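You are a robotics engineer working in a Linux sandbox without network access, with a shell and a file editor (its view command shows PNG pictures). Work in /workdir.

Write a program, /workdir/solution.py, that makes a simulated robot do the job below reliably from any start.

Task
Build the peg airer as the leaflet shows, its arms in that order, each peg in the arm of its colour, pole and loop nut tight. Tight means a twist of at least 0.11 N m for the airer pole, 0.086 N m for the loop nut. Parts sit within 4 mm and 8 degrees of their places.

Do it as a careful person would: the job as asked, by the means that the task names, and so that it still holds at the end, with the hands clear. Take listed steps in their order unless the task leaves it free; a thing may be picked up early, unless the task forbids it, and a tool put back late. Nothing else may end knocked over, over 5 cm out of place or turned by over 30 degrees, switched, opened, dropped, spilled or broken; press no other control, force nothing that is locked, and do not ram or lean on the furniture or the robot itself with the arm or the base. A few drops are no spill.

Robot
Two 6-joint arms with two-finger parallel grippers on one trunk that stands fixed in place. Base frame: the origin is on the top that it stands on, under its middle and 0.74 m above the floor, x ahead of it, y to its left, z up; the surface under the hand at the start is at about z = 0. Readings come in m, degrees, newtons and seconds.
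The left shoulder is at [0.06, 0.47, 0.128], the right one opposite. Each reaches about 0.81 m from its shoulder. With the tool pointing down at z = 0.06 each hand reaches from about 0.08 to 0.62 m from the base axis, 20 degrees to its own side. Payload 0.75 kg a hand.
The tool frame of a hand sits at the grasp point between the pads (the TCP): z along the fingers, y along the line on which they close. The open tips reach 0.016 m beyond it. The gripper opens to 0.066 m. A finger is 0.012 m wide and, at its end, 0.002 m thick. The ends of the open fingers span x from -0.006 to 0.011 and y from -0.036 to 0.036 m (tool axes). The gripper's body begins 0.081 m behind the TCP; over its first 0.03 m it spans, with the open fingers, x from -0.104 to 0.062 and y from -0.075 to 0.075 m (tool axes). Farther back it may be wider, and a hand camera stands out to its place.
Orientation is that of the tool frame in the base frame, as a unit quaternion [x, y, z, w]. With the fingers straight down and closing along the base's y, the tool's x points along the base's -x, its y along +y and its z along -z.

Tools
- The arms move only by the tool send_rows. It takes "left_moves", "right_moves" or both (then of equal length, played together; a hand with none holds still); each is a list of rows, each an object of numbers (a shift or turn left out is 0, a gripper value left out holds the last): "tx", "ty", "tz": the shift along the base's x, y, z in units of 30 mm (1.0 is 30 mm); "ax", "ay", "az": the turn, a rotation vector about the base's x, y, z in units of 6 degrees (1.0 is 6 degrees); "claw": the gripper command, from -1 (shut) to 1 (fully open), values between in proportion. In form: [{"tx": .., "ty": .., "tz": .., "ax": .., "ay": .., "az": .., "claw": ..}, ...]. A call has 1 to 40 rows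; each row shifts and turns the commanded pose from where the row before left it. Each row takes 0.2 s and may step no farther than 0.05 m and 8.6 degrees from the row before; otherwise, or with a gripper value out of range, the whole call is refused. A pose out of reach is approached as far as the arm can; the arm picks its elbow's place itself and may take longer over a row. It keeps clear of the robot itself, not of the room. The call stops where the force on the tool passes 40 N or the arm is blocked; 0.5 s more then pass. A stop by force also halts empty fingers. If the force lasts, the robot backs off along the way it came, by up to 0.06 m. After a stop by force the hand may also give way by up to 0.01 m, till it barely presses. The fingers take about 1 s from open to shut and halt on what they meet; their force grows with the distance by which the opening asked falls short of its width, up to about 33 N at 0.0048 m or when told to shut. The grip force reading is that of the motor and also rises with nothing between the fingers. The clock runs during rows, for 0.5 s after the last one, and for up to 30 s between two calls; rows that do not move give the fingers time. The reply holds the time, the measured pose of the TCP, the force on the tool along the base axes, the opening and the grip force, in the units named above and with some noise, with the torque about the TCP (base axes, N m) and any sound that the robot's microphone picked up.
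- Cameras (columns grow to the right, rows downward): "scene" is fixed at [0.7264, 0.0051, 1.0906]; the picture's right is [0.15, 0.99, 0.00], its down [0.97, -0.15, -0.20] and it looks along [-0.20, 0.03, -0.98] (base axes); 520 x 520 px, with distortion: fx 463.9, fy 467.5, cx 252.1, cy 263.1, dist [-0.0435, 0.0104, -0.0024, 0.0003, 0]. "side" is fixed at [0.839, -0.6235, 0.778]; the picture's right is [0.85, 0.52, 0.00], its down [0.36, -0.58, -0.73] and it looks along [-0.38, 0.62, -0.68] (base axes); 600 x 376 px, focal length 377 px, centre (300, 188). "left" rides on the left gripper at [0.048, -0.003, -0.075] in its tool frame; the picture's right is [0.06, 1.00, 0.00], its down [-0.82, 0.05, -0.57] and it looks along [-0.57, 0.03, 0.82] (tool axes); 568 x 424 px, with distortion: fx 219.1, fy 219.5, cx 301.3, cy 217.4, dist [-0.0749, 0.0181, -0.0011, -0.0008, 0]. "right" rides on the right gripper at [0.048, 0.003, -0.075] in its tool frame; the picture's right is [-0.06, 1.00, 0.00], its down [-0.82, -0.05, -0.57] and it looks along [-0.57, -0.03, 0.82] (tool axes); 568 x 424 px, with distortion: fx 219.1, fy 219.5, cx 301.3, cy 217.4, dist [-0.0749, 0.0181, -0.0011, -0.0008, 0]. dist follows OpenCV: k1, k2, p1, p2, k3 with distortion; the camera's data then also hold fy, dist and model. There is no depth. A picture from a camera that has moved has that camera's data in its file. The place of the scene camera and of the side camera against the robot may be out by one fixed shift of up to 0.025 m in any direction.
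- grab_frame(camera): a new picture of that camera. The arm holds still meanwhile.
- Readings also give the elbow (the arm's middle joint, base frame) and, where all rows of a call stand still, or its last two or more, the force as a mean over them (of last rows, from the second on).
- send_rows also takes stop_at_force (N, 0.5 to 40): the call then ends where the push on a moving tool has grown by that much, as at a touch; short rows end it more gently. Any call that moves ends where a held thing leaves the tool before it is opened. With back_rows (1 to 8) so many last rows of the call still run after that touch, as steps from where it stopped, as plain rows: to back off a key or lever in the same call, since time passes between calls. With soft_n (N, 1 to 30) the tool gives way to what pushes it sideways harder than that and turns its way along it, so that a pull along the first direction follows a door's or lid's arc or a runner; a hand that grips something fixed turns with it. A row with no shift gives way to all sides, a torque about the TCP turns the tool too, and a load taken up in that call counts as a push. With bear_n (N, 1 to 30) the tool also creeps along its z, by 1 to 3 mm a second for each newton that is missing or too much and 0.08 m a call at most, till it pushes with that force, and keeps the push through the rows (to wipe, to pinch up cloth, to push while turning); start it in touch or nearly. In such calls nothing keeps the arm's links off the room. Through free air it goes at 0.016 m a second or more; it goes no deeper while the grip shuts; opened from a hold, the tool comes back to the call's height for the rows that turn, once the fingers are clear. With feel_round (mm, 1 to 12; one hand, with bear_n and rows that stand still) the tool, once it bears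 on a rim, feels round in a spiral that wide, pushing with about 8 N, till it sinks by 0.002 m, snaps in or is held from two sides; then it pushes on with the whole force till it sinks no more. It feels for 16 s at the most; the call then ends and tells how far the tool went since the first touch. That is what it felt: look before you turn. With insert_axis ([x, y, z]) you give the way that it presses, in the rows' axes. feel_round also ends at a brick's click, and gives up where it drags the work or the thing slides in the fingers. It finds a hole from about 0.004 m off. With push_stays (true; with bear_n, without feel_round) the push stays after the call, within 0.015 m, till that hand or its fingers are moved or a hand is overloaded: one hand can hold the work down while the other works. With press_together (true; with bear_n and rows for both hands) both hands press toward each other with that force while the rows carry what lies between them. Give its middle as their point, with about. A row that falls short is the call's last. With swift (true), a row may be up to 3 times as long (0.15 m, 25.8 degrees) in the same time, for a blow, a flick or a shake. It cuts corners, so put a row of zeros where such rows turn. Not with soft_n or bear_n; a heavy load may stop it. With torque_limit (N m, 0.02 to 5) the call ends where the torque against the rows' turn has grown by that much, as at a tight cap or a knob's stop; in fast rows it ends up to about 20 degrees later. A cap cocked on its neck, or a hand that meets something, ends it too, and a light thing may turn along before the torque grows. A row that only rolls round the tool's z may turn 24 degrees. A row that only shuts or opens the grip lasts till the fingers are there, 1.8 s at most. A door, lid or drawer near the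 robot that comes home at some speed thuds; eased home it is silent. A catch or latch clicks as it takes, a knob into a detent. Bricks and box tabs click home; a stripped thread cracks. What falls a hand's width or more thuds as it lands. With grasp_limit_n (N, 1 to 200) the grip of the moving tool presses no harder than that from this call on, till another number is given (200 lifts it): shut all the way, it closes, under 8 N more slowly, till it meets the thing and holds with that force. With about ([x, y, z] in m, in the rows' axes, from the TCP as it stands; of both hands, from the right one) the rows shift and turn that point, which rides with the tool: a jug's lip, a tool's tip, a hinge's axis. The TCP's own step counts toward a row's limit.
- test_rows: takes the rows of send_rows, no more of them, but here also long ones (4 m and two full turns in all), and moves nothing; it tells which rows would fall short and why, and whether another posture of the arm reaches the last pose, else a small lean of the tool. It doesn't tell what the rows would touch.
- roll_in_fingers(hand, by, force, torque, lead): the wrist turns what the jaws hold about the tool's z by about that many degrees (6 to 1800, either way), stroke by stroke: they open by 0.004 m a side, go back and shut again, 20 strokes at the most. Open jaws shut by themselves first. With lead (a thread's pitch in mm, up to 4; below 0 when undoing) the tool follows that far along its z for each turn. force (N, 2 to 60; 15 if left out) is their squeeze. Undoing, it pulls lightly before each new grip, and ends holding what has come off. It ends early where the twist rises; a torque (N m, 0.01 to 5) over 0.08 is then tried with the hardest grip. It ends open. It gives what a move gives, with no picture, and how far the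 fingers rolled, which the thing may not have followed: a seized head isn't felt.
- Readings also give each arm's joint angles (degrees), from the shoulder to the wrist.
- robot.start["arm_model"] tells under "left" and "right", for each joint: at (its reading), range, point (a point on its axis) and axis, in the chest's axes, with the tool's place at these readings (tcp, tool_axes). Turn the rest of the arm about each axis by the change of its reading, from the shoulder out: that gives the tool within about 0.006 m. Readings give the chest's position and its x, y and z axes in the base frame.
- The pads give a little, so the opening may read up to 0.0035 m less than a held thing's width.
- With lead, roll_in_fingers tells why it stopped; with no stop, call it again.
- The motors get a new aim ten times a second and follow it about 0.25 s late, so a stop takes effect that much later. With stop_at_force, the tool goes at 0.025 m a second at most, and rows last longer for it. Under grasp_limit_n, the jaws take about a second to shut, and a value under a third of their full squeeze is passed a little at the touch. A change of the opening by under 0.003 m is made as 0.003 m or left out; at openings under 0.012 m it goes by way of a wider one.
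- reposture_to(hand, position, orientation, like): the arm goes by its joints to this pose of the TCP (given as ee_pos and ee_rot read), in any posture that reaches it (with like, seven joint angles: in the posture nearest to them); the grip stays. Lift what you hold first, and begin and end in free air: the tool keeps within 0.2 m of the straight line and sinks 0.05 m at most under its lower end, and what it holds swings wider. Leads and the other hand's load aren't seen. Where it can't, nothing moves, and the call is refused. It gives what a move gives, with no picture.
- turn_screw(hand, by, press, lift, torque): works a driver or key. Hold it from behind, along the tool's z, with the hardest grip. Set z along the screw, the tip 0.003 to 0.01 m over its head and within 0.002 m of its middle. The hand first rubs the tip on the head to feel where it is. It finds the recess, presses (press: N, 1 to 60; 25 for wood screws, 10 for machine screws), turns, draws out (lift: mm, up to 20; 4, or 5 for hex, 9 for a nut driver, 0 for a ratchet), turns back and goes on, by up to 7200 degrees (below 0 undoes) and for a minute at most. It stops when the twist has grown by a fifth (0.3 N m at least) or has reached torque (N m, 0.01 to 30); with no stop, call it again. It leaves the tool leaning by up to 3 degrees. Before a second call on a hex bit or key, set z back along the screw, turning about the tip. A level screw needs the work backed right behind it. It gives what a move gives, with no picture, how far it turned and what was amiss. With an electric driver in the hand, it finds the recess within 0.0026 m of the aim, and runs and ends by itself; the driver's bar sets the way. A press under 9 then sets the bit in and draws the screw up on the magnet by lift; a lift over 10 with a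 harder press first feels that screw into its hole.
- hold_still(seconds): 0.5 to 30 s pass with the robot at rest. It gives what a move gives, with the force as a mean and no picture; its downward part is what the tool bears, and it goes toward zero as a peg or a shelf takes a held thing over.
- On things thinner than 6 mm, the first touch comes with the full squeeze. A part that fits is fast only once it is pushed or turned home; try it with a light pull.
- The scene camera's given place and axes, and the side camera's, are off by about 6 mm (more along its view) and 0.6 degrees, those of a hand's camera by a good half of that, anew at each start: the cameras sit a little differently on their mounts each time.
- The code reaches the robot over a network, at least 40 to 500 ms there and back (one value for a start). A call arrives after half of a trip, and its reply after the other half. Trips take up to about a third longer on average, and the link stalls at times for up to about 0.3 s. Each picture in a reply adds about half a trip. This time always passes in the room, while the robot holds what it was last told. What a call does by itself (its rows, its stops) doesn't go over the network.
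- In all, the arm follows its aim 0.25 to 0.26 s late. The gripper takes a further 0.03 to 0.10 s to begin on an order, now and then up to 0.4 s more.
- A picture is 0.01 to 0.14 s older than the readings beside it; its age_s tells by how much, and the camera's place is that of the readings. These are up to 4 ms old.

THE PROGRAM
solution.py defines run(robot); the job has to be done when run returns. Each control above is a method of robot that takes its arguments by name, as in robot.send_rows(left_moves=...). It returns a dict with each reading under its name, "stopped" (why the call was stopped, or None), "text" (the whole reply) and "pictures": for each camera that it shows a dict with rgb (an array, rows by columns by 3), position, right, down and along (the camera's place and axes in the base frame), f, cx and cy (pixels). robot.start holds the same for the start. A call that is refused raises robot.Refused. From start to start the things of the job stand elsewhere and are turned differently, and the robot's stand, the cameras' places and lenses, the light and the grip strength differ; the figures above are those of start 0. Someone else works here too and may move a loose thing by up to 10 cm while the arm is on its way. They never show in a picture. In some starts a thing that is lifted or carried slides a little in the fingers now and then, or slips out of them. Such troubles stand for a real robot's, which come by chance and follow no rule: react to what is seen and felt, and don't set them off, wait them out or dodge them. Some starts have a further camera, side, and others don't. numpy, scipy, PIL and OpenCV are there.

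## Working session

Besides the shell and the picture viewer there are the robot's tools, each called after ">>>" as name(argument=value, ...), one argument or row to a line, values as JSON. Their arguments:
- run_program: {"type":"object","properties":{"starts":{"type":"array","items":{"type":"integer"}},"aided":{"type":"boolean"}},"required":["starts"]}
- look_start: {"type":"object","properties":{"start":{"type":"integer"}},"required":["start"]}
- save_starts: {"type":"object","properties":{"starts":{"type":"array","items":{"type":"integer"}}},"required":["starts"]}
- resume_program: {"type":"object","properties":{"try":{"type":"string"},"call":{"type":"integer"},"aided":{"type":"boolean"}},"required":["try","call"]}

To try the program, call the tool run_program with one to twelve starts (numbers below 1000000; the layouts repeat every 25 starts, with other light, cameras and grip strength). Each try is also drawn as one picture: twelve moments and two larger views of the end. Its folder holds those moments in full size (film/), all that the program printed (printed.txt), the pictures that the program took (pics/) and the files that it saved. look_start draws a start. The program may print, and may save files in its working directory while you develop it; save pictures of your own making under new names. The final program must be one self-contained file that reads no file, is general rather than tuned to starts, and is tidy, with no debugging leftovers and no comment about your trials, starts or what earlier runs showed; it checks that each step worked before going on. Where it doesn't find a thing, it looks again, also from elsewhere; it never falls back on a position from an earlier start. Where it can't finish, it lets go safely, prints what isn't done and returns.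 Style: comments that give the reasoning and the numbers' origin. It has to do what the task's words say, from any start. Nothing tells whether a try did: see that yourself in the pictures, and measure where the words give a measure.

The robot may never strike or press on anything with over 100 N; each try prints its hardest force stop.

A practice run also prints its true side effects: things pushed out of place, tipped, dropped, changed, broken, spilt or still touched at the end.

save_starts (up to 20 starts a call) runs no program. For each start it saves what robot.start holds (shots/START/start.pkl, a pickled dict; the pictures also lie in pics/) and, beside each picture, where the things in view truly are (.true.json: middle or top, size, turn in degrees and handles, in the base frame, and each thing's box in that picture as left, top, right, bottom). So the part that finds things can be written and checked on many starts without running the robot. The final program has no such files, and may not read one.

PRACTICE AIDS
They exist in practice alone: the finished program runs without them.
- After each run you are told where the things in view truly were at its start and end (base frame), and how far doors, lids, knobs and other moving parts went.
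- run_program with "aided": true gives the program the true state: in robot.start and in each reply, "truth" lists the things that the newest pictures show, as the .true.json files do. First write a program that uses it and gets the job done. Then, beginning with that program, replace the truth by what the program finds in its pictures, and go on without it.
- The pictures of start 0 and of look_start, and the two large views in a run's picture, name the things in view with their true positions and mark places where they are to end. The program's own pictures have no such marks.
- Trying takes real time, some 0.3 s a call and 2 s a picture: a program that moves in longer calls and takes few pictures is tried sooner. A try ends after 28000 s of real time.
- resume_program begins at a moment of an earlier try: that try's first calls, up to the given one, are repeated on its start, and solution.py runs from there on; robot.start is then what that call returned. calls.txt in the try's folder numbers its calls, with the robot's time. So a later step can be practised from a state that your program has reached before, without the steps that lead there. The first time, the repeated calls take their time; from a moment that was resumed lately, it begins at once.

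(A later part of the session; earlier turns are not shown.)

>>> run_program(
  starts=[638,639,642,644,625,626,627,628,631,646,630,624],
  aided=true,
)

```text
start 638: the program ran to its end; ended at 1977 s after 1023 calls; force stops 1, the hardest at 56 N; side effects: none; picture: runs/052_start638/film.png
truly, at the start (base frame, m): airer foot middle [0.472, 0.005, 0.016], turned 115.0 degrees; airer hub middle [0.516, 0.253, 0.023], turned 84.0 degrees; red airer arm middle [0.566, -0.306, 0.022], turned 93.0 degrees; red swivel peg middle [0.661, 0.386, 0.017], turned -42.0 degrees; yellow airer arm middle [0.431, -0.312, 0.022], turned 93.0 degrees; yellow swivel peg middle [0.675, 0.277, 0.038], turned 22.0 degrees; green airer arm middle [0.521, -0.308, 0.022], turned 93.0 degrees; green swivel peg middle [0.325, 0.438, 0.038], turned 157.0 degrees; blue airer arm middle [0.386, -0.314, 0.022], turned 93.0 degrees; blue swivel peg middle [0.484, 0.434, 0.017], turned 16.0 degrees; pink airer arm middle [0.476, -0.31, 0.022], turned 93.0 degrees; pink swivel peg middle [0.377, 0.21, 0.038], turned -43.0 degrees; clamp disc middle [0.597, 0.244, 0.01], turned 84.0 degrees; airer pole middle [0.527, 0.383, 0.08], turned 84.0 degrees; loop nut middle [0.611, 0.363, 0.029], turned 84.0 degrees; airer leaflet middle [0.181, 0.029, 0.133], turned 91.0 degrees
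truly, at the end (base frame, m): airer foot middle [0.388, 0.058, 0.016], turned 118.0 degrees; airer hub middle [0.388, 0.058, 0.129], turned 138.0 degrees; red airer arm middle [0.47, 0.021, 0.132], turned -25.0 degrees; red swivel peg middle [0.524, -0.004, 0.122], turned 32.0 degrees; yellow airer arm middle [0.449, 0.124, 0.132], turned 47.0 degrees; yellow swivel peg middle [0.489, 0.169, 0.122], turned 10.0 degrees; green airer arm middle [0.343, 0.136, 0.132], turned 120.0 degrees; green swivel peg middle [0.314, 0.188, 0.122], turned 144.0 degrees; blue airer arm middle [0.3, 0.038, 0.132], turned -167.0 degrees; blue swivel peg middle [0.241, 0.024, 0.122], turned -22.0 degrees; pink airer arm middle [0.378, -0.032, 0.132], turned -96.0 degrees; pink swivel peg middle [0.372, -0.092, 0.122], turned -3.0 degrees; clamp disc middle [0.388, 0.058, 0.154], turned 13.0 degrees; airer pole middle [0.388, 0.058, 0.096], turned -50.0 degrees; loop nut middle [0.388, 0.058, 0.185], turned -62.0 degrees; airer arm tray middle [0.488, -0.313, 0.012], turned 93.0 degrees
The white pole is screwed down with 0.28 N m.
The white nut is screwed down with 0.27 N m.
['TROUBLE the left arm was stopped', 'TROUBLE the fingers missed the blue peg']

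start 639: the program ran to its end; ended at 981 s after 572 calls; force stops 0; side effects: none; picture: runs/052_start639/film.png
truly, at the start (base frame, m): airer foot middle [0.484, 0.069, 0.016], turned 95.0 degrees; airer hub middle [0.498, 0.31, 0.023], turned 90.0 degrees; red airer arm middle [0.574, -0.27, 0.022], turned 90.0 degrees; red swivel peg middle [0.329, 0.414, 0.038], turned -119.0 degrees; yellow airer arm middle [0.439, -0.271, 0.022], turned 90.0 degrees; yellow swivel peg middle [0.678, 0.187, 0.009], turned 128.0 degrees; green airer arm middle [0.529, -0.27, 0.022], turned 90.0 degrees; green swivel peg middle [0.318, 0.495, 0.038], turned -62.0 degrees; blue airer arm middle [0.394, -0.271, 0.022], turned 90.0 degrees; blue swivel peg middle [0.686, 0.32, 0.038], turned 151.0 degrees; pink airer arm middle [0.484, -0.271, 0.022], turned 90.0 degrees; pink swivel peg middle [0.478, 0.222, 0.038], turned -7.0 degrees; clamp disc middle [0.58, 0.31, 0.01], turned 90.0 degrees; airer pole middle [0.495, 0.44, 0.08], turned 90.0 degrees; loop nut middle [0.58, 0.43, 0.029], turned 90.0 degrees; airer leaflet middle [0.201, 0.087, 0.133], turned 85.0 degrees
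truly, at the end (base frame, m): airer foot middle [0.413, 0.073, 0.016], turned 96.0 degrees; airer hub middle [0.412, 0.074, 0.129], turned 134.0 degrees; red airer arm middle [0.492, 0.032, 0.13], turned -28.0 degrees; red swivel peg middle [0.329, 0.414, 0.038], turned -119.0 degrees; yellow airer arm middle [0.477, 0.136, 0.13], turned 44.0 degrees; yellow swivel peg middle [0.678, 0.187, 0.009], turned 128.0 degrees; green airer arm middle [0.373, 0.155, 0.13], turned 116.0 degrees; green swivel peg middle [0.318, 0.495, 0.038], turned -62.0 degrees; blue airer arm middle [0.324, 0.061, 0.13], turned -172.0 degrees; blue swivel peg middle [0.686, 0.32, 0.038], turned 151.0 degrees; pink airer arm middle [0.397, -0.015, 0.13], turned -100.0 degrees; pink swivel peg middle [0.464, 0.219, 0.01], turned -91.0 degrees; clamp disc middle [0.413, 0.074, 0.155], turned 12.0 degrees; airer pole middle [0.413, 0.073, 0.096], turned 91.0 degrees; loop nut middle [0.675, -0.143, 0.009], turned 74.0 degrees; airer parts tray middle [0.509, 0.37, 0.037], turned 90.0 degrees
The white pole is screwed down with 0.29 N m.
Stopped, because the white nut cannot be picked up.
Not done: the white nut is not fitted.
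Not done: the red peg is not fitted.
Not done: the yellow peg is not fitted.
Not done: the green peg is not fitted.
Not done: the blue peg is not fitted.
Not done: the pink peg is not fitted.
['TROUBLE the slate foot left the fingers', 'TROUBLE the white nut is not in its place', 'TROUBLE the white nut cannot be picked up', 'TROUBLE the white nut cannot be picked up']

start 642: the program ran to its end; ended at 1816 s after 1061 calls; force stops 0; side effects: none; picture: runs/052_start642/film.png
truly, at the start (base frame, m): airer foot middle [0.463, 0.016, 0.016], turned 93.0 degrees; airer hub middle [0.52, 0.302, 0.023], turned 90.0 degrees; red airer arm middle [0.57, -0.291, 0.022], turned 82.0 degrees; red swivel peg middle [0.662, 0.412, 0.017], turned 115.0 degrees; yellow airer arm middle [0.437, -0.272, 0.022], turned 82.0 degrees; yellow swivel peg middle [0.349, 0.218, 0.038], turned -176.0 degrees; green airer arm middle [0.526, -0.284, 0.022], turned 82.0 degrees; green swivel peg middle [0.663, 0.365, 0.017], turned 120.0 degrees; blue airer arm middle [0.392, -0.265, 0.022], turned 82.0 degrees; blue swivel peg middle [0.415, 0.499, 0.038], turned -16.0 degrees; pink airer arm middle [0.481, -0.278, 0.022], turned 82.0 degrees; pink swivel peg middle [0.42, 0.234, 0.038], turned -25.0 degrees; clamp disc middle [0.602, 0.302, 0.01], turned 90.0 degrees; airer pole middle [0.518, 0.432, 0.08], turned 90.0 degrees; loop nut middle [0.602, 0.422, 0.029], turned 90.0 degrees; airer leaflet middle [0.182, 0.089, 0.133], turned 96.0 degrees
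truly, at the end (base frame, m): airer foot middle [0.397, 0.061, 0.016], turned 96.0 degrees; airer hub middle [0.397, 0.061, 0.129], turned -149.0 degrees; red airer arm middle [0.479, 0.026, 0.132], turned -23.0 degrees; red swivel peg middle [0.535, 0.003, 0.122], turned 55.0 degrees; yellow airer arm middle [0.455, 0.13, 0.132], turned 50.0 degrees; yellow swivel peg middle [0.494, 0.176, 0.122], turned -77.0 degrees; green airer arm middle [0.35, 0.139, 0.132], turned 121.0 degrees; green swivel peg middle [0.32, 0.19, 0.122], turned 9.0 degrees; blue airer arm middle [0.309, 0.041, 0.132], turned -167.0 degrees; blue swivel peg middle [0.249, 0.028, 0.123], turned -60.0 degrees; pink airer arm middle [0.388, -0.028, 0.132], turned -96.0 degrees; pink swivel peg middle [0.382, -0.088, 0.122], turned -83.0 degrees; clamp disc middle [0.396, 0.06, 0.154], turned -32.0 degrees; airer pole middle [0.397, 0.061, 0.096], turned 64.0 degrees; loop nut middle [0.397, 0.061, 0.185], turned 153.0 degrees; airer parts tray middle [0.527, 0.361, 0.037], turned 90.0 degrees
The white pole is screwed down with 0.34 N m.
The white nut is screwed down with 0.44 N m.
['TROUBLE the green arm left the fingers']

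start 644: the program ran to its end; ended at 235 s after 88 calls; force stops 0; side effects: none; picture: runs/052_start644/film.png
truly, at the start (base frame, m): airer foot middle [0.462, 0.025, 0.016], turned 111.0 degrees; airer hub middle [0.498, 0.31, 0.023], turned 90.0 degrees; red airer arm middle [0.577, -0.218, 0.022], turned 91.0 degrees; red swivel peg middle [0.483, 0.198, 0.038], turned 33.0 degrees; yellow airer arm middle [0.442, -0.219, 0.022], turned 91.0 degrees; yellow swivel peg middle [0.658, 0.301, 0.038], turned -16.0 degrees; green airer arm middle [0.532, -0.218, 0.022], turned 91.0 degrees; green swivel peg middle [0.558, 0.507, 0.038], turned 31.0 degrees; blue airer arm middle [0.397, -0.22, 0.022], turned 91.0 degrees; blue swivel peg middle [0.671, 0.24, 0.038], turned -104.0 degrees; pink airer arm middle [0.487, -0.219, 0.022], turned 91.0 degrees; pink swivel peg middle [0.339, 0.422, 0.038], turned 88.0 degrees; clamp disc middle [0.58, 0.31, 0.01], turned 90.0 degrees; airer pole middle [0.495, 0.44, 0.08], turned 90.0 degrees; loop nut middle [0.58, 0.43, 0.029], turned 90.0 degrees; airer leaflet middle [0.226, 0.059, 0.133], turned 86.0 degrees
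truly, at the end (base frame, m): airer foot middle [0.522, 0.006, 0.016], turned 111.0 degrees; airer hub middle [0.498, 0.31, 0.023], turned 90.0 degrees; red airer arm middle [0.577, -0.218, 0.022], turned 91.0 degrees; red swivel peg middle [0.407, 0.456, 0.048], turned 90.0 degrees; yellow airer arm middle [0.442, -0.219, 0.022], turned 91.0 degrees; yellow swivel peg middle [0.658, 0.301, 0.038], turned -16.0 degrees; green airer arm middle [0.532, -0.218, 0.022], turned 91.0 degrees; green swivel peg middle [0.558, 0.507, 0.038], turned 31.0 degrees; blue airer arm middle [0.397, -0.22, 0.022], turned 91.0 degrees; blue swivel peg middle [0.671, 0.24, 0.038], turned -104.0 degrees; pink airer arm middle [0.487, -0.219, 0.022], turned 91.0 degrees; pink swivel peg middle [0.339, 0.422, 0.038], turned 88.0 degrees; clamp disc middle [0.58, 0.31, 0.01], turned 90.0 degrees; airer pole middle [0.495, 0.44, 0.08], turned 90.0 degrees; loop nut middle [0.58, 0.43, 0.029], turned 90.0 degrees; airer parts tray middle [0.51, 0.37, 0.037], turned 90.0 degrees
Stopped, because the foot cannot be brought within reach of both hands.
Not done: the white pole is not fitted.
Not done: the white hub is not fitted.
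Not done: the red arm is not fitted.
Not done: the yellow arm is not fitted.
Not done: the green arm is not fitted.
Not done: the blue arm is not fitted.
Not done: the pink arm is not fitted.
Not done: the slate disc is not fitted.
Not done: the white nut is not fitted.
Not done: the red peg is not fitted.
Not done: the yellow peg is not fitted.
Not done: the green peg is not fitted.
Not done: the blue peg is not fitted.
Not done: the pink peg is not fitted.
['TROUBLE the foot cannot be brought within reach of both hands', 'TROUBLE the foot cannot be brought within reach of both hands', 'TROUBLE the foot cannot be brought within reach of both hands', 'TROUBLE the foot cannot be brought within reach of both hands']

start 625: the program ran to its end; ended at 1806 s after 1020 calls; force stops 0; side effects: none; picture: runs/052_start625/film.png
truly, at the start (base frame, m): airer foot middle [0.453, -0.029, 0.016], turned 98.0 degrees; airer hub middle [0.498, 0.26, 0.023], turned 90.0 degrees; red airer arm middle [0.566, -0.303, 0.022], turned 106.0 degrees; red swivel peg middle [0.361, 0.416, 0.038], turned 125.0 degrees; yellow airer arm middle [0.436, -0.341, 0.022], turned 106.0 degrees; yellow swivel peg middle [0.47, 0.176, 0.038], turned -161.0 degrees; green airer arm middle [0.522, -0.316, 0.022], turned 106.0 degrees; green swivel peg middle [0.352, 0.276, 0.038], turned -100.0 degrees; blue airer arm middle [0.393, -0.353, 0.022], turned 106.0 degrees; blue swivel peg middle [0.374, 0.186, 0.038], turned 95.0 degrees; pink airer arm middle [0.479, -0.328, 0.022], turned 106.0 degrees; pink swivel peg middle [0.651, 0.227, 0.038], turned 109.0 degrees; clamp disc middle [0.58, 0.26, 0.01], turned 90.0 degrees; airer pole middle [0.495, 0.39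, 0.08], turned 90.0 degrees; loop nut middle [0.58, 0.38, 0.029], turned 90.0 degrees; airer leaflet middle [0.175, 0.01, 0.133], turned 84.0 degrees
truly, at the end (base frame, m): airer foot middle [0.394, 0.066, 0.016], turned 101.0 degrees; airer hub middle [0.393, 0.065, 0.129], turned 137.0 degrees; red airer arm middle [0.475, 0.028, 0.132], turned -25.0 degrees; red swivel peg middle [0.53, 0.003, 0.122], turned 27.0 degrees; yellow airer arm middle [0.455, 0.131, 0.132], turned 47.0 degrees; yellow swivel peg middle [0.496, 0.175, 0.122], turned -87.0 degrees; green airer arm middle [0.35, 0.144, 0.132], turned 119.0 degrees; green swivel peg middle [0.32, 0.196, 0.122], turned 17.0 degrees; blue airer arm middle [0.305, 0.048, 0.132], turned -169.0 degrees; blue swivel peg middle [0.247, 0.036, 0.122], turned -119.0 degrees; pink airer arm middle [0.384, -0.024, 0.132], turned -96.0 degrees; pink swivel peg middle [0.377, -0.084, 0.122], turned 98.0 degrees; clamp disc middle [0.394, 0.066, 0.154], turned 146.0 degrees; airer pole middle [0.394, 0.066, 0.096], turned 101.0 degrees; loop nut middle [0.394, 0.066, 0.185], turned -173.0 degrees; airer arm tray middle [0.492, -0.328, 0.012], turned 106.0 degrees
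The white pole is screwed down with 0.30 N m.
The white nut is screwed down with 0.32 N m.
[]

start 626: the program ran to its end; ended at 1859 s after 987 calls; force stops 0; side effects: none; picture: runs/052_start626/film.png
truly, at the start (base frame, m): airer foot middle [0.456, 0.003, 0.016], turned 65.0 degrees; airer hub middle [0.54, 0.257, 0.023], turned 95.0 degrees; red airer arm middle [0.567, -0.337, 0.022], turned 89.0 degrees; red swivel peg middle [0.322, 0.393, 0.038], turned -179.0 degrees; yellow airer arm middle [0.432, -0.335, 0.022], turned 89.0 degrees; yellow swivel peg middle [0.521, 0.186, 0.038], turned 119.0 degrees; green airer arm middle [0.522, -0.336, 0.022], turned 89.0 degrees; green swivel peg middle [0.584, 0.141, 0.038], turned -178.0 degrees; blue airer arm middle [0.387, -0.334, 0.022], turned 89.0 degrees; blue swivel peg middle [0.461, 0.142, 0.038], turned 73.0 degrees; pink airer arm middle [0.477, -0.335, 0.022], turned 89.0 degrees; pink swivel peg middle [0.408, 0.443, 0.038], turned -105.0 degrees; clamp disc middle [0.622, 0.265, 0.01], turned 95.0 degrees; airer pole middle [0.525, 0.386, 0.08], turned 95.0 degrees; loop nut middle [0.611, 0.384, 0.029], turned 95.0 degrees; airer leaflet middle [0.222, 0.049, 0.133], turned 95.0 degrees
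truly, at the end (base frame, m): airer foot middle [0.437, 0.093, 0.016], turned 58.0 degrees; airer hub middle [0.437, 0.093, 0.129], turned -85.0 degrees; red airer arm middle [0.514, 0.047, 0.132], turned -31.0 degrees; red swivel peg middle [0.566, 0.017, 0.122], turned -152.0 degrees; yellow airer arm middle [0.505, 0.152, 0.132], turned 41.0 degrees; yellow swivel peg middle [0.551, 0.192, 0.122], turned 97.0 degrees; green airer arm middle [0.401, 0.176, 0.132], turned 113.0 degrees; green swivel peg middle [0.377, 0.232, 0.122], turned 79.0 degrees; blue airer arm middle [0.347, 0.085, 0.132], turned -175.0 degrees; blue swivel peg middle [0.286, 0.079, 0.123], turned 147.0 degrees; pink airer arm middle [0.418, 0.005, 0.132], turned -102.0 degrees; pink swivel peg middle [0.405, -0.054, 0.122], turned -76.0 degrees; clamp disc middle [0.437, 0.093, 0.154], turned -82.0 degrees; airer pole middle [0.437, 0.093, 0.096], turned 90.0 degrees; loop nut middle [0.437, 0.093, 0.185], turned 126.0 degrees; airer arm tray middle [0.489, -0.339, 0.012], turned 89.0 degrees
The white pole is screwed down with 0.30 N m.
The white nut is screwed down with 0.34 N m.
[]

start 627: the program ran to its end; ended at 2003 s after 1068 calls; force stops 0; side effects: none; picture: runs/052_start627/film.png
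truly, at the start (base frame, m): airer foot middle [0.467, 0.001, 0.016], turned 108.0 degrees; airer hub middle [0.498, 0.26, 0.023], turned 90.0 degrees; red airer arm middle [0.577, -0.371, 0.022], turned 77.0 degrees; red swivel peg middle [0.374, 0.303, 0.016], turned -103.0 degrees; yellow airer arm middle [0.445, -0.34, 0.022], turned 77.0 degrees; yellow swivel peg middle [0.41, 0.166, 0.038], turned 164.0 degrees; green airer arm middle [0.533, -0.361, 0.022], turned 77.0 degrees; green swivel peg middle [0.46, 0.188, 0.038], turned 4.0 degrees; blue airer arm middle [0.402, -0.33, 0.022], turned 77.0 degrees; blue swivel peg middle [0.614, 0.152, 0.038], turned -71.0 degrees; pink airer arm middle [0.489, -0.35, 0.022], turned 77.0 degrees; pink swivel peg middle [0.367, 0.398, 0.038], turned -115.0 degrees; clamp disc middle [0.58, 0.26, 0.01], turned 90.0 degrees; airer pole middle [0.495, 0.39, 0.08], turned 90.0 degrees; loop nut middle [0.58, 0.38, 0.029], turned 90.0 degrees; airer leaflet middle [0.175, 0.037, 0.133], turned 86.0 degrees
truly, at the end (base frame, m): airer foot middle [0.39, 0.053, 0.016], turned 108.0 degrees; airer hub middle [0.391, 0.053, 0.129], turned -76.0 degrees; red airer arm middle [0.474, 0.02, 0.132], turned -22.0 degrees; red swivel peg middle [0.53, -0.003, 0.122], turned 40.0 degrees; yellow airer arm middle [0.449, 0.122, 0.132], turned 50.0 degrees; yellow swivel peg middle [0.488, 0.168, 0.122], turned 57.0 degrees; green airer arm middle [0.343, 0.129, 0.132], turned 122.0 degrees; green swivel peg middle [0.311, 0.181, 0.122], turned -176.0 degrees; blue airer arm middle [0.303, 0.031, 0.132], turned -166.0 degrees; blue swivel peg middle [0.244, 0.018, 0.123], turned -118.0 degrees; pink airer arm middle [0.385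, -0.037, 0.132], turned -93.0 degrees; pink swivel peg middle [0.382, -0.097, 0.122], turned 175.0 degrees; clamp disc middle [0.39, 0.054, 0.154], turned 137.0 degrees; airer pole middle [0.39, 0.053, 0.096], turned 132.0 degrees; loop nut middle [0.39, 0.053, 0.185], turned 37.0 degrees; airer arm tray middle [0.5, -0.357, 0.012], turned 77.0 degrees
The white pole is screwed down with 0.29 N m.
The white nut is screwed down with 0.31 N m.
['TROUBLE the pink arm left the fingers']

start 628: the program ran to its end; ended at 2230 s after 1010 calls; force stops 0; side effects: none; picture: runs/052_start628/film.png
truly, at the start (base frame, m): airer foot middle [0.455, -0.002, 0.016], turned 80.0 degrees; airer hub middle [0.519, 0.255, 0.023], turned 89.0 degrees; red airer arm middle [0.585, -0.368, 0.022], turned 76.0 degrees; red swivel peg middle [0.659, 0.366, 0.017], turned -40.0 degrees; yellow airer arm middle [0.454, -0.336, 0.022], turned 76.0 degrees; yellow swivel peg middle [0.485, 0.191, 0.038], turned 2.0 degrees; green airer arm middle [0.541, -0.357, 0.022], turned 76.0 degrees; green swivel peg middle [0.323, 0.408, 0.038], turned 21.0 degrees; blue airer arm middle [0.41, -0.326, 0.022], turned 76.0 degrees; blue swivel peg middle [0.673, 0.201, 0.038], turned -80.0 degrees; pink airer arm middle [0.498, -0.347, 0.022], turned 76.0 degrees; pink swivel peg middle [0.443, 0.146, 0.038], turned -97.0 degrees; clamp disc middle [0.601, 0.254, 0.01], turned 89.0 degrees; airer pole middle [0.519, 0.385, 0.08], turned 89.0 degrees; loop nut middle [0.603, 0.373, 0.029], turned 89.0 degrees; airer leaflet middle [0.19, 0.048, 0.133], turned 89.0 degrees
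truly, at the end (base frame, m): airer foot middle [0.402, 0.064, 0.016], turned 82.0 degrees; airer hub middle [0.402, 0.065, 0.129], turned -4.0 degrees; red airer arm middle [0.485, 0.031, 0.132], turned -23.0 degrees; red swivel peg middle [0.541, 0.007, 0.122], turned 30.0 degrees; yellow airer arm middle [0.46, 0.134, 0.132], turned 50.0 degrees; yellow swivel peg middle [0.499, 0.18, 0.122], turned 1.0 degrees; green airer arm middle [0.355, 0.141, 0.132], turned 122.0 degrees; green swivel peg middle [0.323, 0.192, 0.122], turned -3.0 degrees; blue airer arm middle [0.315, 0.042, 0.132], turned -165.0 degrees; blue swivel peg middle [0.256, 0.026, 0.123], turned -163.0 degrees; pink airer arm middle [0.396, -0.025, 0.132], turned -94.0 degrees; pink swivel peg middle [0.392, -0.085, 0.122], turned 14.0 degrees; clamp disc middle [0.402, 0.064, 0.154], turned -158.0 degrees; airer pole middle [0.402, 0.064, 0.096], turned 72.0 degrees; loop nut middle [0.402, 0.064, 0.185], turned 48.0 degrees; airer arm tray middle [0.508, -0.353, 0.012], turned 76.0 degrees
The white pole is screwed down with 0.31 N m.
The white nut is screwed down with 0.27 N m.
['TROUBLE the white hub left the fingers']

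start 631: the program ran to its end; ended at 1780 s after 1007 calls; force stops 0; side effects: none; picture: runs/052_start631/film.png
truly, at the start (base frame, m): airer foot middle [0.439, -0.037, 0.016], turned 84.0 degrees; airer hub middle [0.498, 0.21, 0.023], turned 90.0 degrees; red airer arm middle [0.556, -0.423, 0.022], turned 74.0 degrees; red swivel peg middle [0.566, 0.112, 0.038], turned 78.0 degrees; yellow airer arm middle [0.426, -0.386, 0.022], turned 74.0 degrees; yellow swivel peg middle [0.415, 0.143, 0.038], turned 30.0 degrees; green airer arm middle [0.512, -0.411, 0.022], turned 74.0 degrees; green swivel peg middle [0.666, 0.347, 0.038], turned -111.0 degrees; blue airer arm middle [0.383, -0.374, 0.022], turned 74.0 degrees; blue swivel peg middle [0.349, 0.125, 0.038], turned 66.0 degrees; pink airer arm middle [0.469, -0.399, 0.022], turned 74.0 degrees; pink swivel peg middle [0.665, 0.294, 0.038], turned 43.0 degrees; clamp disc middle [0.58, 0.21, 0.01], turned 90.0 degrees; airer pole middle [0.495, 0.34, 0.08], turned 90.0 degrees; loop nut middle [0.58, 0.33, 0.029], turned 90.0 degrees; airer leaflet middle [0.187, -0.066, 0.133], turned 92.0 degrees
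truly, at the end (base frame, m): airer foot middle [0.403, 0.065, 0.016], turned 69.0 degrees; airer hub middle [0.403, 0.066, 0.129], turned -80.0 degrees; red airer arm middle [0.484, 0.027, 0.132], turned -25.0 degrees; red swivel peg middle [0.539, 0.002, 0.122], turned 149.0 degrees; yellow airer arm middle [0.465, 0.13, 0.132], turned 46.0 degrees; yellow swivel peg middle [0.507, 0.174, 0.122], turned 39.0 degrees; green airer arm middle [0.36, 0.144, 0.132], turned 119.0 degrees; green swivel peg middle [0.331, 0.197, 0.122], turned -129.0 degrees; blue airer arm middle [0.314, 0.05, 0.132], turned -170.0 degrees; blue swivel peg middle [0.254, 0.04, 0.123], turned 16.0 degrees; pink airer arm middle [0.39, -0.024, 0.132], turned -98.0 degrees; pink swivel peg middle [0.382, -0.083, 0.122], turned 52.0 degrees; clamp disc middle [0.403, 0.065, 0.154], turned -55.0 degrees; airer pole middle [0.403, 0.065, 0.096], turned 78.0 degrees; loop nut middle [0.403, 0.065, 0.185], turned 118.0 degrees; airer arm tray middle [0.48, -0.405, 0.012], turned 74.0 degrees
The white pole is screwed down with 0.28 N m.
The white nut is screwed down with 0.27 N m.
[]

start 646: the program ran to its end; ended at 1790 s after 1037 calls; force stops 0; side effects: none; picture: runs/052_start646/film.png
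truly, at the start (base frame, m): airer foot middle [0.415, -0.037, 0.016], turned 78.0 degrees; airer hub middle [0.459, 0.214, 0.023], turned 89.0 degrees; red airer arm middle [0.526, -0.356, 0.022], turned 84.0 degrees; red swivel peg middle [0.321, 0.334, 0.038], turned -78.0 degrees; yellow airer arm middle [0.392, -0.343, 0.022], turned 84.0 degrees; yellow swivel peg middle [0.446, 0.125, 0.038], turned 16.0 degrees; green airer arm middle [0.482, -0.352, 0.022], turned 84.0 degrees; green swivel peg middle [0.304, 0.101, 0.038], turned 82.0 degrees; blue airer arm middle [0.347, -0.338, 0.022], turned 84.0 degrees; blue swivel peg middle [0.304, 0.39, 0.038], turned 159.0 degrees; pink airer arm middle [0.437, -0.347, 0.022], turned 84.0 degrees; pink swivel peg middle [0.573, 0.282, 0.013], turned -48.0 degrees; clamp disc middle [0.541, 0.213, 0.01], turned 89.0 degrees; airer pole middle [0.459, 0.344, 0.08], turned 89.0 degrees; loop nut middle [0.544, 0.333, 0.029], turned 89.0 degrees; airer leaflet middle [0.167, -0.007, 0.133], turned 91.0 degrees
truly, at the end (base frame, m): airer foot middle [0.377, 0.045, 0.016], turned 88.0 degrees; airer hub middle [0.377, 0.045, 0.129], turned -71.0 degrees; red airer arm middle [0.463, 0.02, 0.132], turned -16.0 degrees; red swivel peg middle [0.521, 0.004, 0.122], turned 170.0 degrees; yellow airer arm middle [0.428, 0.119, 0.132], turned 55.0 degrees; yellow swivel peg middle [0.462, 0.168, 0.122], turned 27.0 degrees; green airer arm middle [0.323, 0.116, 0.132], turned 127.0 degrees; green swivel peg middle [0.287, 0.165, 0.122], turned -90.0 degrees; blue airer arm middle [0.292, 0.015, 0.132], turned -161.0 degrees; blue swivel peg middle [0.235, -0.005, 0.122], turned 22.0 degrees; pink airer arm middle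 [0.379, -0.046, 0.132], turned -89.0 degrees; pink swivel peg middle [0.38, -0.106, 0.122], turned 50.0 degrees; clamp disc middle [0.376, 0.045, 0.154], turned 90.0 degrees; airer pole middle [0.377, 0.045, 0.096], turned 107.0 degrees; loop nut middle [0.377, 0.045, 0.185], turned 43.0 degrees; airer arm tray middle [0.448, -0.352, 0.012], turned 84.0 degrees
The white pole is screwed down with 0.30 N m.
The white nut is screwed down with 0.29 N m.
[]

start 630: the program ran to its end; ended at 1585 s after 951 calls; force stops 0; side effects: none; picture: runs/052_start630/film.png
truly, at the start (base frame, m): airer foot middle [0.459, 0.034, 0.016], turned 72.0 degrees; airer hub middle [0.525, 0.248, 0.023], turned 86.0 degrees; red airer arm middle [0.547, -0.373, 0.022], turned 82.0 degrees; red swivel peg middle [0.342, 0.16, 0.038], turned 0.0 degrees; yellow airer arm middle [0.413, -0.354, 0.022], turned 82.0 degrees; yellow swivel peg middle [0.347, 0.241, 0.038], turned 43.0 degrees; green airer arm middle [0.502, -0.367, 0.022], turned 82.0 degrees; green swivel peg middle [0.536, 0.436, 0.038], turned -81.0 degrees; blue airer arm middle [0.368, -0.348, 0.022], turned 82.0 degrees; blue swivel peg middle [0.482, 0.184, 0.038], turned -3.0 degrees; pink airer arm middle [0.457, -0.36, 0.022], turned 82.0 degrees; pink swivel peg middle [0.434, 0.474, 0.038], turned -73.0 degrees; clamp disc middle [0.607, 0.243, 0.01], turned 86.0 degrees; airer pole middle [0.531, 0.378, 0.08], turned 86.0 degrees; loop nut middle [0.615, 0.362, 0.029], turned 86.0 degrees; airer leaflet middle [0.19, 0.011, 0.133], turned 90.0 degrees
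truly, at the end (base frame, m): airer foot middle [0.401, 0.071, 0.016], turned 75.0 degrees; airer hub middle [0.401, 0.071, 0.129], turned -4.0 degrees; red airer arm middle [0.484, 0.038, 0.132], turned -21.0 degrees; red swivel peg middle [0.54, 0.016, 0.122], turned 102.0 degrees; yellow airer arm middle [0.459, 0.14, 0.132], turned 50.0 degrees; yellow swivel peg middle [0.498, 0.186, 0.122], turned 140.0 degrees; green airer arm middle [0.353, 0.147, 0.132], turned 123.0 degrees; green swivel peg middle [0.32, 0.197, 0.122], turned -116.0 degrees; blue airer arm middle [0.313, 0.05, 0.132], turned -166.0 degrees; blue swivel peg middle [0.254, 0.035, 0.123], turned 138.0 degrees; pink airer arm middle [0.395, -0.019, 0.132], turned -94.0 degrees; pink swivel peg middle [0.391, -0.078, 0.122], turned -13.0 degrees; clamp disc middle [0.4, 0.071, 0.154], turned -120.0 degrees; airer pole middle [0.401, 0.071, 0.096], turned -167.0 degrees; loop nut middle [0.401, 0.071, 0.185], turned 41.0 degrees; airer arm tray middle [0.469, -0.366, 0.012], turned 82.0 degrees
The white pole is screwed down with 0.27 N m.
The white nut is screwed down with 0.33 N m.
[]

start 624: the program ran to its end; ended at 1660 s after 965 calls; force stops 0; side effects: none; picture: runs/052_start624/film.png
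truly, at the start (base frame, m): airer foot middle [0.463, -0.027, 0.016], turned 97.0 degrees; airer hub middle [0.471, 0.254, 0.023], turned 92.0 degrees; red airer arm middle [0.579, -0.286, 0.022], turned 98.0 degrees; red swivel peg middle [0.667, 0.29, 0.038], turned -66.0 degrees; yellow airer arm middle [0.445, -0.305, 0.022], turned 98.0 degrees; yellow swivel peg middle [0.531, 0.445, 0.038], turned 57.0 degrees; green airer arm middle [0.534, -0.292, 0.022], turned 98.0 degrees; green swivel peg middle [0.331, 0.426, 0.038], turned -4.0 degrees; blue airer arm middle [0.4, -0.312, 0.022], turned 98.0 degrees; blue swivel peg middle [0.596, 0.368, 0.017], turned 54.0 degrees; pink airer arm middle [0.49, -0.299, 0.022], turned 98.0 degrees; pink swivel peg middle [0.539, 0.186, 0.038], turned -98.0 degrees; clamp disc middle [0.554, 0.257, 0.01], turned 92.0 degrees; airer pole middle [0.464, 0.384, 0.08], turned 92.0 degrees; loop nut middle [0.55, 0.377, 0.029], turned 92.0 degrees; airer leaflet middle [0.191, 0.051, 0.133], turned 96.0 degrees
truly, at the end (base frame, m): airer foot middle [0.405, 0.072, 0.016], turned 97.0 degrees; airer hub middle [0.405, 0.072, 0.129], turned 118.0 degrees; red airer arm middle [0.47, 0.009, 0.132], turned -44.0 degrees; red swivel peg middle [0.513, -0.033, 0.122], turned -123.0 degrees; yellow airer arm middle [0.485, 0.113, 0.132], turned 27.0 degrees; yellow swivel peg middle [0.539, 0.141, 0.122], turned 95.0 degrees; green airer arm middle [0.39, 0.16, 0.132], turned 100.0 degrees; green swivel peg middle [0.379, 0.219, 0.122], turned -35.0 degrees; blue airer arm middle [0.316, 0.084, 0.132], turned 172.0 degrees; blue swivel peg middle [0.256, 0.093, 0.123], turned -24.0 degrees; pink airer arm middle [0.366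, -0.009, 0.132], turned -116.0 degrees; pink swivel peg middle [0.34, -0.064, 0.122], turned -69.0 degrees; clamp disc middle [0.405, 0.072, 0.154], turned -110.0 degrees; airer pole middle [0.405, 0.072, 0.096], turned 31.0 degrees; loop nut middle [0.405, 0.072, 0.185], turned -115.0 degrees; airer parts tray middle [0.48, 0.314, 0.037], turned 92.0 degrees
The white pole is screwed down with 0.34 N m.
The white nut is screwed down with 0.29 N m.
[]
```

```bash
cd /workdir && sed -n '/via red peg/,$p' runs/052_start644/log.txt | cut -c1-190 | head -40; grep spot runs/052_start644/log.txt; echo ======; sed -n '/mount white nut/,$p' runs/052_start639/log.txt | cut -c1-200 | head -50
```

```text
119 c52 p24 via red peg [415.9 454.1 9.5] 1.0 8.96 16 0.03 0 False
155 c54 p25 refit red peg 0.76  85 [-0.17 0.29 -0.1 -0.01 -0. 0. ] | err [-0.1, -0.1, -0.8] tilt 0/0
161 c57 p25 settle 1 [ 0.5 -0.5 -1.5]
162 c58 p25 grip red peg 24.7
170 c62 p26 refit red peg 0.87  72 [ 0.35 0.08 -0.57 -0.31 -0.22 0.09] | err [-0.5, -0.1, -0.5] tilt 0/0
170 c62 p26 refit light holes 0.67  219 [ 0.5 1.2 -0. -0. -0. -0.1] | err [-0.0, 0.3, 0.0] tilt 0/0
170 c62 p26 refit light holes 0.77  133 [-0.1 -0.05 -0.07 0.01 0. 0.24] | err [-0.1, 0.7, -0.1] tilt 0/0
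175 c65 p27 refit red peg 0.73  47 [ 0.29 0.17 -0.42 -0.24 0.24 0.08] | err [-1.2, 0.2, -0.1] tilt 0/1
175 c65 p27 refit light holes 0.61  391 [ 0.4 1.2 -0.1 -0. -0. -0.3] | err [-0.1, -0.1, -0.0] tilt 0/0
175 c65 p27 refit light holes 0.73  223 [-0.07 -0.1 -0.13 0.01 0. 0.46] | err [-0.2, 0.7, -0.2] tilt 0/0
177 c66 p27 settle 0 [ 0.14 0.14 -0.65]
181 c69 p27 seat 3 [2.1, -4.7] [[-1.0, -0.2, -4.7, 0.0]] floor -73.74
188 c73 p27 drag [-18.4 89.4 0. ]
188 c73 p27 plan left 4.7 32 246
197 c76 p28 refit slate foot 0.04  49 [-0.27 -0.68 -0.01 -0.01 0. -0.04] | err [-60.5, 19.0, 0.0] tilt 0/0
197 c76 p28 SEARCH slate foot | err [-0.7, 0.6, 0.0] tilt 0/0
217 c84 p32 refit grey arm tray 0.85  473 [ 0.8 -1.8 0.1 -0.3 0. -0.1]
217 c84 p32 refit red arm 0.82  273 [ 0.33 0.21 -0.07 -0.07 -0.02 0.42] | err [0.1, 0.9, 0.3] tilt 0/0
217 c84 p32 refit yellow arm 0.92  203 [ 0.4 1.7 -0.1 -0. -0. 0.3] | err [0.1, 1.6, 1.4] tilt 0/0
217 c84 p32 refit green arm 0.87  314 [-0.38 0.11 -0.04 -0.1 -0.01 -0.11] | err [-0.3, 0.5, 0.4] tilt 0/0
217 c84 p32 refit blue arm 0.89  206 [ 0.05 -0.16 0.02 -0.02 -0.01 0.13] | err [-0.1, 0.5, 0.1] tilt 0/0
217 c84 p32 refit pink arm 0.81  239 [ 0.06 0.51 -0.04 -0.02 -0.02 0.11] | err [-0.1, 1.2, 0.5] tilt 0/0
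217 c84 p32 refit grey parts tray 0.8  197 [ 1.5 0.8 0. -0.1 0.1 0.3]
217 c84 p32 refit white hub 0.95  172 [-0.54 -0.38 -0.13 -0.02 0.01 0.11] | err [-0.5, -0.7, -2.0] tilt 0/0
217 c84 p32 drag [-78.1 108.2 0. ]
217 c84 p32 TROUBLE the foot cannot be brought within reach of both hands
217 c84 p32 drag [-78.1 108.2 0. ]
217 c84 p32 TROUBLE the foot cannot be brought within reach of both hands
217 c84 p32 drag [-78.1 108.2 0. ]
217 c84 p32 TROUBLE the foot cannot be brought within reach of both hands
217 c84 p32 drag [-78.1 108.2 0. ]
217 c84 p32 TROUBLE the foot cannot be brought within reach of both hands
217 c84 p32 drag [-78.1 108.2 0. ]
217 c84 p32 TROUBLE the foot cannot be brought within reach of both hands
217 c84 p32 drag [-78.1 108.2 0. ]
217 c84 p32 TROUBLE the foot cannot be brought within reach of both hands
119 c52 p24 spot [450. 113. 0.]
======
777 c491 p82 mount white nut
777 c491 p82 direct white nut 5.02 -5 (0.008, False) 0 False
785 c493 p83 refit white nut 0.84  44 [-0.91 0.31 0.01 -0. 0.01 0.11] | err [0.0, -0.5, 0.3] tilt 0/0
791 c498 p83 settle 3 [-0.6 -0.3 -1.1]
792 c499 p83 grip white nut 23.8
801 c503 p84 refit white nut 0.27  36 [ 0.48 0.23 0.44 0.04 0.06 -0.03] | err [-0.8, -0.6, -0.6] tilt 0/1
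801 c503 p84 refit white nut 0.41 [3, 2, 2, 4, -9, 0, -1, 0, -2, 1, -3, -6] 36 [-3.7 0.5 14.1 0.2 -2.7 -0.1] | err [-2.6, -0.2, -15.1] tilt 3/1
801 c503 p84 refit slate disc 0.77  30 [ 0.54 -0.77 0.01 0. 0. -0. ] | err [0.6, -1.4, -1.1] tilt 0/0
803 c505 p85 refit white nut 0.44  40 [ 0.19 0.28 -0.1 0.16 -0.39 -0.08] | err [-1.2, -0.9, -15.4] tilt 0/4
803 c505 p85 refit slate disc 0.61  67 [ 0.54 -0.88 0.01 0. 0. -0. ] | err [0.6, -1.5, -1.1] tilt 0/0
804 c506 p85 settle 1 [ 0.2 -0.5 1.5]
812 c517 p85 seat 11 [4.5, -0.8, -5.9, -11.4, -15.2, -15.2] [[0.2, -0.2, -15.2, 0.0]] floor -6.0
813 c519 p86 refit white nut 0.44  40 [ 0.24 0.12 -0.06 0.06 -0.75 -0.01] | err [-1.4, 0.3, -15.7] tilt 2/2
813 c519 p86 refit white nut 0.44 [11, -12, -7, 3, -2, 4, 8, 2, 4] 40 [ 0.07 0.05 -0.14 0.01 -0.03 0.02] | err [-1.4, 0.3, -15.7] tilt 2/2
813 c519 p86 height [ 0.3 -0.3 -3.7] True
815 c520 p86 SOUND thud
819 c524 p87 votes 0 48.99 48.99
819 c524 p87 refit airer 0.57 [184, 119] 492 [ 0.28 -0.17 0. 0. 0. -0.03] | err [0.7, -0.9, 1.9] tilt 0/2
819 c524 p87 refit red arm 0.86  37 [ 0.03 0.06 0.74 -0.22 -0.21 -0.03] | err [1.2, -1.2, 3.0] tilt 0/2
819 c524 p87 refit yellow arm 0.93  99 [-1.5 -0.9 -2. -0.2 0.1 -0.2] | err [0.2, -0.9, -0.3] tilt 0/2
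819 c524 p87 refit green arm 0.85  84 [-0.1 -0.9 -2. -0.4 -0.5 -0.2] | err [0.7, -1.2, -0.7] tilt 1/3
819 c524 p87 refit blue arm 0.95  95 [ 0.6 0.6 -1.9 0.3 -0.9 0.2] | err [0.1, -0.1, -1.1] tilt 1/3
819 c524 p87 refit pink arm 0.75 [57, 45, 45] 99 [-0.7 1.3 -1.7 0.2 0.1 0.4] | err [0.5, 0.2, -0.0] tilt 0/2
819 c524 p87 refit white nut 0.04 [-9, -13, -15, -17, -17, -15] 52 [ 0.08 0.14 -0.02 -0.15 0.08 -0.28] | err [-261.6, 216.2, 181.9] tilt 0/106
819 c524 p87 SEARCH white nut
837 c532 p91 refit white nut 0.07 [-26, -39, -43, -36, -32, -31] 189 [ 3.4 -0.3 0.1 -0.4 0.4 0.9] | err [-261.6, 216.2, 181.9] tilt 0/106 | err [1.0, -1.2, 0.4] tilt 102/106
837 c532 p91 refit grey arm tray 0.82  392 [-0.2 -4.9 0. 0.5 -0.1 -0. ]
837 c532 p91 refit grey parts tray 0.73  285 [ 0.03 -0.12 -0.23 -0.16 0.08 0.55]
837 c532 p91 refit red peg 0.76  94 [-0.13 -0.18 0.02 0.02 -0.03 -0. ] | err [-0.2, -0.6, -0.3] tilt 0/0
837 c532 p91 refit pink peg 0.73  197 [ 2.7 -0.6 0. 0. 0. -0.2] | err [2.9, -0.7, -2.8] tilt 81/83
837 c532 p91 TROUBLE the white nut is not in its place
837 c532 p91 mount white nut
837 c532 p91 TROUBLE the white nut cannot be picked up
837 c532 p91 mount white nut
837 c532 p91 SEARCH white nut | err [0.6, 0.5, 0.2] tilt 108/106
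872 c541 p95 refit grey arm tray 0.75  433 [ 0.3 7.3 -0.2 -0.1 0.1 -0.3] | err [0.2, -0.5, -0.2] tilt 0/0
872 c541 p95 refit grey parts tray 0.56  188 [-1.1 0.5 0.1 0.2 -0.1 -0.7]
872 c541 p95 refit yellow peg 0.84  180 [ 0.5 -1.3 -0.1 -0. 0. 1.2] | err [-0.7, -0.6, 2.4] tilt 87/83
872 c541 p95 refit blue peg 0.82  130 [ 0.42 0.97 0.06 0. 0.03 -0. ] | err [0.4, 0.5, -1.2] tilt 0/0
872 c541 p95 TROUBLE the white nut cannot be picked up
872 c541 p95 mount white nut
872 c541 p95 SEARCH white nut | err [0.7, 0.7, 0.2] tilt 108/106
903 c550 p99 refit grey arm tray 0.79  437 [ 0.16 0.22 -0.12 -0.13 0.05 0.06] | err [0.4, -0.2, -0.3] tilt 0/0
903 c550 p99 refit grey parts tray 0.59  190 [-0.04 0.93 0.08 0.23 -0.1 0.03]
903 c550 p99 refit yellow peg 0.88  181 [ 0.6 -1.6 -0.1 0. -0. 2.1] | err [-0.3, -0.8, 2.2] tilt 87/83
903 c550 p99 refit blue peg 0.81  124 [ 0.1 1.1 0.1 -0. 0. 0. ] | err [0.5, 1.7, -1.2] tilt 0/0
903 c550 p99 TROUBLE the white nut cannot be picked up
903 c550 p99 mount white nut
903 c550 p99 SEARCH white nut | err [0.6, 0.3, 0.7] tilt 109/106
934 c559 p103 refit grey arm tray 0.77  436 [-0.03 0.16 -0.07 -0.11 0. -0.06] | err [0.4, -0.0, -0.4] tilt 0/0
```

```bash
cd /workdir && sed -n '/mount blue peg/,/press/p' runs/052_start638/log.txt | cut -c1-260 | head -50; echo =====; sed -n '/ drag /,/mount white pole/p' runs/052_start639/log.txt | cut -c1-200 | head -40
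```

```text
1326 c786 p108 mount blue peg
1326 c786 p108 via blue peg [340. 361.9 7. ] 0.09 12.54 96 0.01 0 False
1363 c788 p109 refit blue peg 0.76  92 [-1.2 0.6 0. -0.4 -0.1 0.5] | err [0.2, 0.3, -0.8] tilt 89/89
1367 c790 p109 STOP stopped in row 4 (left hand): the force on the tool passed its limit at 56 N (the readings are from after the stop); the commanded pose is now the measured one 
1369 c792 p109 TROUBLE the left arm was stopped
1373 c795 p109 mount blue peg
1373 c795 p109 via blue peg [340. 361.9 7. ] 0.09 13.35 -80 0.03 0 False
1414 c798 p110 refit blue peg 0.0  92 [ 0.67 -0.37 -0. -0.02 -0. -0.14] | err [-21.8, -4.7, -0.8] tilt 89/89
1414 c798 p110 SEARCH blue peg | err [0.3, 0.1, 1.9] tilt 88/89
1449 c808 p114 refit grey parts tray 0.75  490 [20.4 3.7 0.7 0.2 0.1 -0. ]
1449 c808 p114 via blue peg [360. 361.9 7. ] 0.09 12.06 -56 0.03 0 False
1486 c810 p115 refit blue peg 0.84  93 [ 0.3 -1.1 -0.1 -0.6 -0.2 0.7] | err [0.2, -1.2, 1.5] tilt 88/89
1491 c813 p115 settle 1 [-0.4 0.5 -1.6]
1493 c814 p115 grip blue peg 25.5
1508 c819 p116 refit blue peg 0.82 [21, 36, -7] 61 [-0.7 0.5 -0.1 -0.7 0.6 -9. ] | err [0.7, 1.5, 1.3] tilt 84/84
1512 c822 p116 seat 2 [-987.0] [[0.3, -0.2, -987.2, 0.0]] floor -989.07
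1518 c826 p116 direct blue peg 5.0 48 (0.008, False) 1 False
1530 c829 p117 refit blue peg 0.83  91 [-0.3 -1.9 -0.1 2.5 -0. 0. ] | err [0.1, 0.3, 0.8] tilt 83/83
1534 c831 p117 settle 0 [1. 0. 1.3]
1536 c832 p117 grip blue peg 24.3
1550 c837 p118 refit blue peg 0.74 [39, -6, -6] 68 [-0.1 0.2 0.3 -0.2 -4. 0.2] | err [0.9, 1.1, 1.3] tilt 4/6
1550 c837 p118 refit blue peg 0.81  68 [ 0.1 0.1 0.3 -0. -1.6 0. ] | err [0.9, 1.1, 1.3] tilt 4/6
1550 c837 p118 refit blue arm 0.67 [7, -5, 6, 9, -8] 15 [ 0.7 2.5 -0.4 0. 0. 2.9] | err [-1.5, -0.9, -0.5] tilt 0/0
1554 c840 p119 refit blue peg 0.42 [13, -6, 3] 54 [-0.39 0.1 -0.17 -0.1 -0.41 0.11] | err [1.3, 2.9, 1.6] tilt 4/2
1554 c840 p119 refit blue arm 0.6 [21, -16, 11, 14, 0] 48 [ 0.7 0.8 0.4 0. -0.1 1.1] | err [-1.4, -1.1, 0.3] tilt 0/0
1561 c845 p119 settle 4 [ 0.6 1.1 -0.9]
1567 c851 p119 seat 6 [2.3, -1.1, -3.4] [[1.0, -0.9, -3.7, 0.0]] floor -3.5
1568 c853 p120 refit blue peg 0.64 [24, -7, 3] 50 [-0.1 0.2 0.1 -0.2 -2.5 0.2] | err [1.4, 1.7, 1.2] tilt 2/5
1568 c853 p120 refit blue peg 0.86  51 [ 0.1 0.1 0.6 -0.1 -2.5 0.1] | err [0.6, -0.1, 0.9] tilt 5/5
1568 c853 p120 refit blue arm 0.59 [18, -12, 8, 14, -10] 41 [-0.8 1.3 -0.6 -0. -0. 0.3] | err [-0.4, 0.1, 0.6] tilt 0/1
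1568 c853 p120 height [-1.3 -2.2 10.6] True
1576 c858 p121 votes -8 3.14 1.0
1576 c858 p121 refit airer 0.67 [8, -5] 13 [ 0.05 -0.4 0. 0. 0. 0.21] | err [0.1, -2.6, -0.1] tilt 0/0
1576 c858 p121 refit pink peg 0.86  51 [0.52 0.22 0.63 0.05 0.19 0.01] | err [0.3, -2.6, 0.0] tilt 0/1
1576 c858 p121 refit blue peg 0.81  47 [-0.2 -0.7 1.2 1.2 0.3 0. ] | err [1.2, 2.4, 0.6] tilt 1/5
1576 c858 p121 press red peg green peg [3.5 4. 3.4 8. ] [35, 25]
=====
97 c52 p24 drag [-69.1 1.6 0. ]
97 c52 p24 plan left 2.74 24 114
133 c54 p25 refit slate foot 0.02  56 [-0.04 0.07 -0. 0. 0. -0. ] | err [-89.2, 25.0, 0.0] tilt 0/0
133 c54 p25 SEARCH slate foot | err [1.7, -2.8, 0.0] tilt 0/0
146 c62 p29 refit grey arm tray 0.85  407 [ 0.3 -7.3 -0. 0.5 -0. 0.3]
146 c62 p29 refit red arm 0.77  256 [-0.7 -0.18 -0.08 -0.02 -0.01 0.2 ] | err [-0.8, 0.8, 0.2] tilt 0/0
146 c62 p29 refit yellow arm 0.92  194 [-0.2 1.1 0. -0. 0. 0.2] | err [-0.2, 2.1, 0.9] tilt 0/0
146 c62 p29 refit green arm 0.8  292 [ 0.64 -0.38 -0.04 -0.04 -0.02 0.4 ] | err [0.2, 0.4, 0.2] tilt 0/0
146 c62 p29 refit blue arm 0.88  196 [-0.41 -0.9 0.07 0.05 -0.01 -0.01] | err [-0.3, 0.2, -0.1] tilt 0/0
146 c62 p29 refit pink arm 0.9  258 [ 0.18 0.27 -0.04 -0.07 -0.02 0.06] | err [0.1, 1.8, 0.6] tilt 0/0
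146 c62 p29 refit grey parts tray 0.64  280 [ 0.9 2. -0.2 -0.1 0.1 0.8]
146 c62 p29 refit white hub 0.93  154 [-0.59 -0.19 -0.08 -0.01 0.01 0.04] | err [-0.4, -0.8, -0.9] tilt 0/0
146 c62 p29 refit white pole 0.92  87 [-0.36 0.01 -0.02 -0. 0. 0. ] | err [-0.2, -0.8, 0.6] tilt 0/0
146 c62 p29 refit slate disc 0.68  77 [ 2.2 2.9 0.1 -0. 0. 0. ] | err [2.5, 2.3, 0.1] tilt 0/0
146 c62 p29 refit red peg 0.83  108 [-0.14 0.2 -0.01 0.02 -0.06 -0.01] | err [-0.1, -0.6, -0.3] tilt 0/0
146 c62 p29 refit pink peg 0.68  159 [-0.29 0.18 -0.01 0.01 0.04 -0.01] | err [-0.4, -0.4, -0.9] tilt 0/0
146 c62 p29 drag [-160. 29.1 0. ]
146 c62 p29 plan left 4.81 -32 294
162 c65 p30 refit slate foot 0.57  56 [-1.4 2.5 -0.4 0. 0. -0. ] | err [0.3, -0.2, -0.4] tilt 0/0
168 c70 p30 settle 3 [-0.4 -0.3 -1.7]
169 c71 p30 grip slate foot 7.3
173 c72 p30 STOP stopped in row 10 (left hand): the held thing left the tool; the commanded pose is now the measured one 
175 c75 p30 TROUBLE the slate foot left the fingers
179 c78 p30 SEARCH slate foot | err [-0.3, 0.2, 0.0] tilt 0/0
206 c88 p34 refit grey arm tray 0.74  432 [ 0.1 4.3 -0. -0.6 0. 0.1]
206 c88 p34 refit red arm 0.77  279 [ 0.5 -0.38 -0.06 -0. -0. -0.03] | err [-0.3, 0.4, 0.2] tilt 0/0
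206 c88 p34 refit yellow arm 0.92  195 [ 0.42 -0.12 0.04 0.01 0. -0.01] | err [0.2, 2.0, 0.9] tilt 0/0
206 c88 p34 refit green arm 0.83  304 [-0.25 -0.14 -0.05 -0.06 -0.02 -0.24] | err [0.2, 0.3, 0.1] tilt 0/0
206 c88 p34 refit blue arm 0.88  196 [ 0.28 -0.05 0.02 0.02 -0. 0.03] | err [-0.0, 0.1, -0.0] tilt 0/0
206 c88 p34 refit pink arm 0.91  259 [ 0.15 -0.32 -0.03 -0.05 -0.02 -0.2 ] | err [0.5, 1.5, 0.5] tilt 0/0
206 c88 p34 refit grey parts tray 0.72  348 [-0.43 0.55 -0.21 -0.15 0. -0.67]
206 c88 p34 refit white hub 0.96  271 [ 0.35 0.23 -0.23 -0.01 0.02 -0.04] | err [-0.0, -0.6, -1.2] tilt 0/0
206 c88 p34 refit white pole 0.95  88 [ 0.05 -0.19 -0.02 -0. 0. 0. ] | err [-0.2, -1.0, 0.6] tilt 0/0
206 c88 p34 refit white nut 0.85  117 [-0.21 -0.24 -0.05 0.01 0. -0.26] | err [-0.1, -0.8, 0.2] tilt 0/0
206 c88 p34 refit slate disc 0.75  127 [-1.8 -2.3 -0.1 -0. -0. -0. ] | err [0.7, 0.1, 0.1] tilt 0/0
206 c88 p34 refit red peg 0.73  107 [ 0.07 0.19 -0.06 0. -0.01 -0. ] | err [-0.0, -0.4, -0.3] tilt 0/0
206 c88 p34 refit yellow peg 0.9  182 [ 0.07 0.16 -0.13 -0. 0.05 -0.05] | err [-1.2, -0.1, 2.5] tilt 87/83
206 c88 p34 refit blue peg 0.85  181 [-0.31 0.05 -0.16 -0.02 -0.02 -0.01] | err [-0.1, -0.4, -1.3] tilt 0/0
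206 c88 p34 refit pink peg 0.29  153 [ 1.9 -4.1 -0. 0. 0. -0. ] | err [13.6, 2.6, 27.1] tilt 0/83
206 c88 p34 REVIEW pink peg False | err [0.2, -0.2, -2.8] tilt 81/83
```

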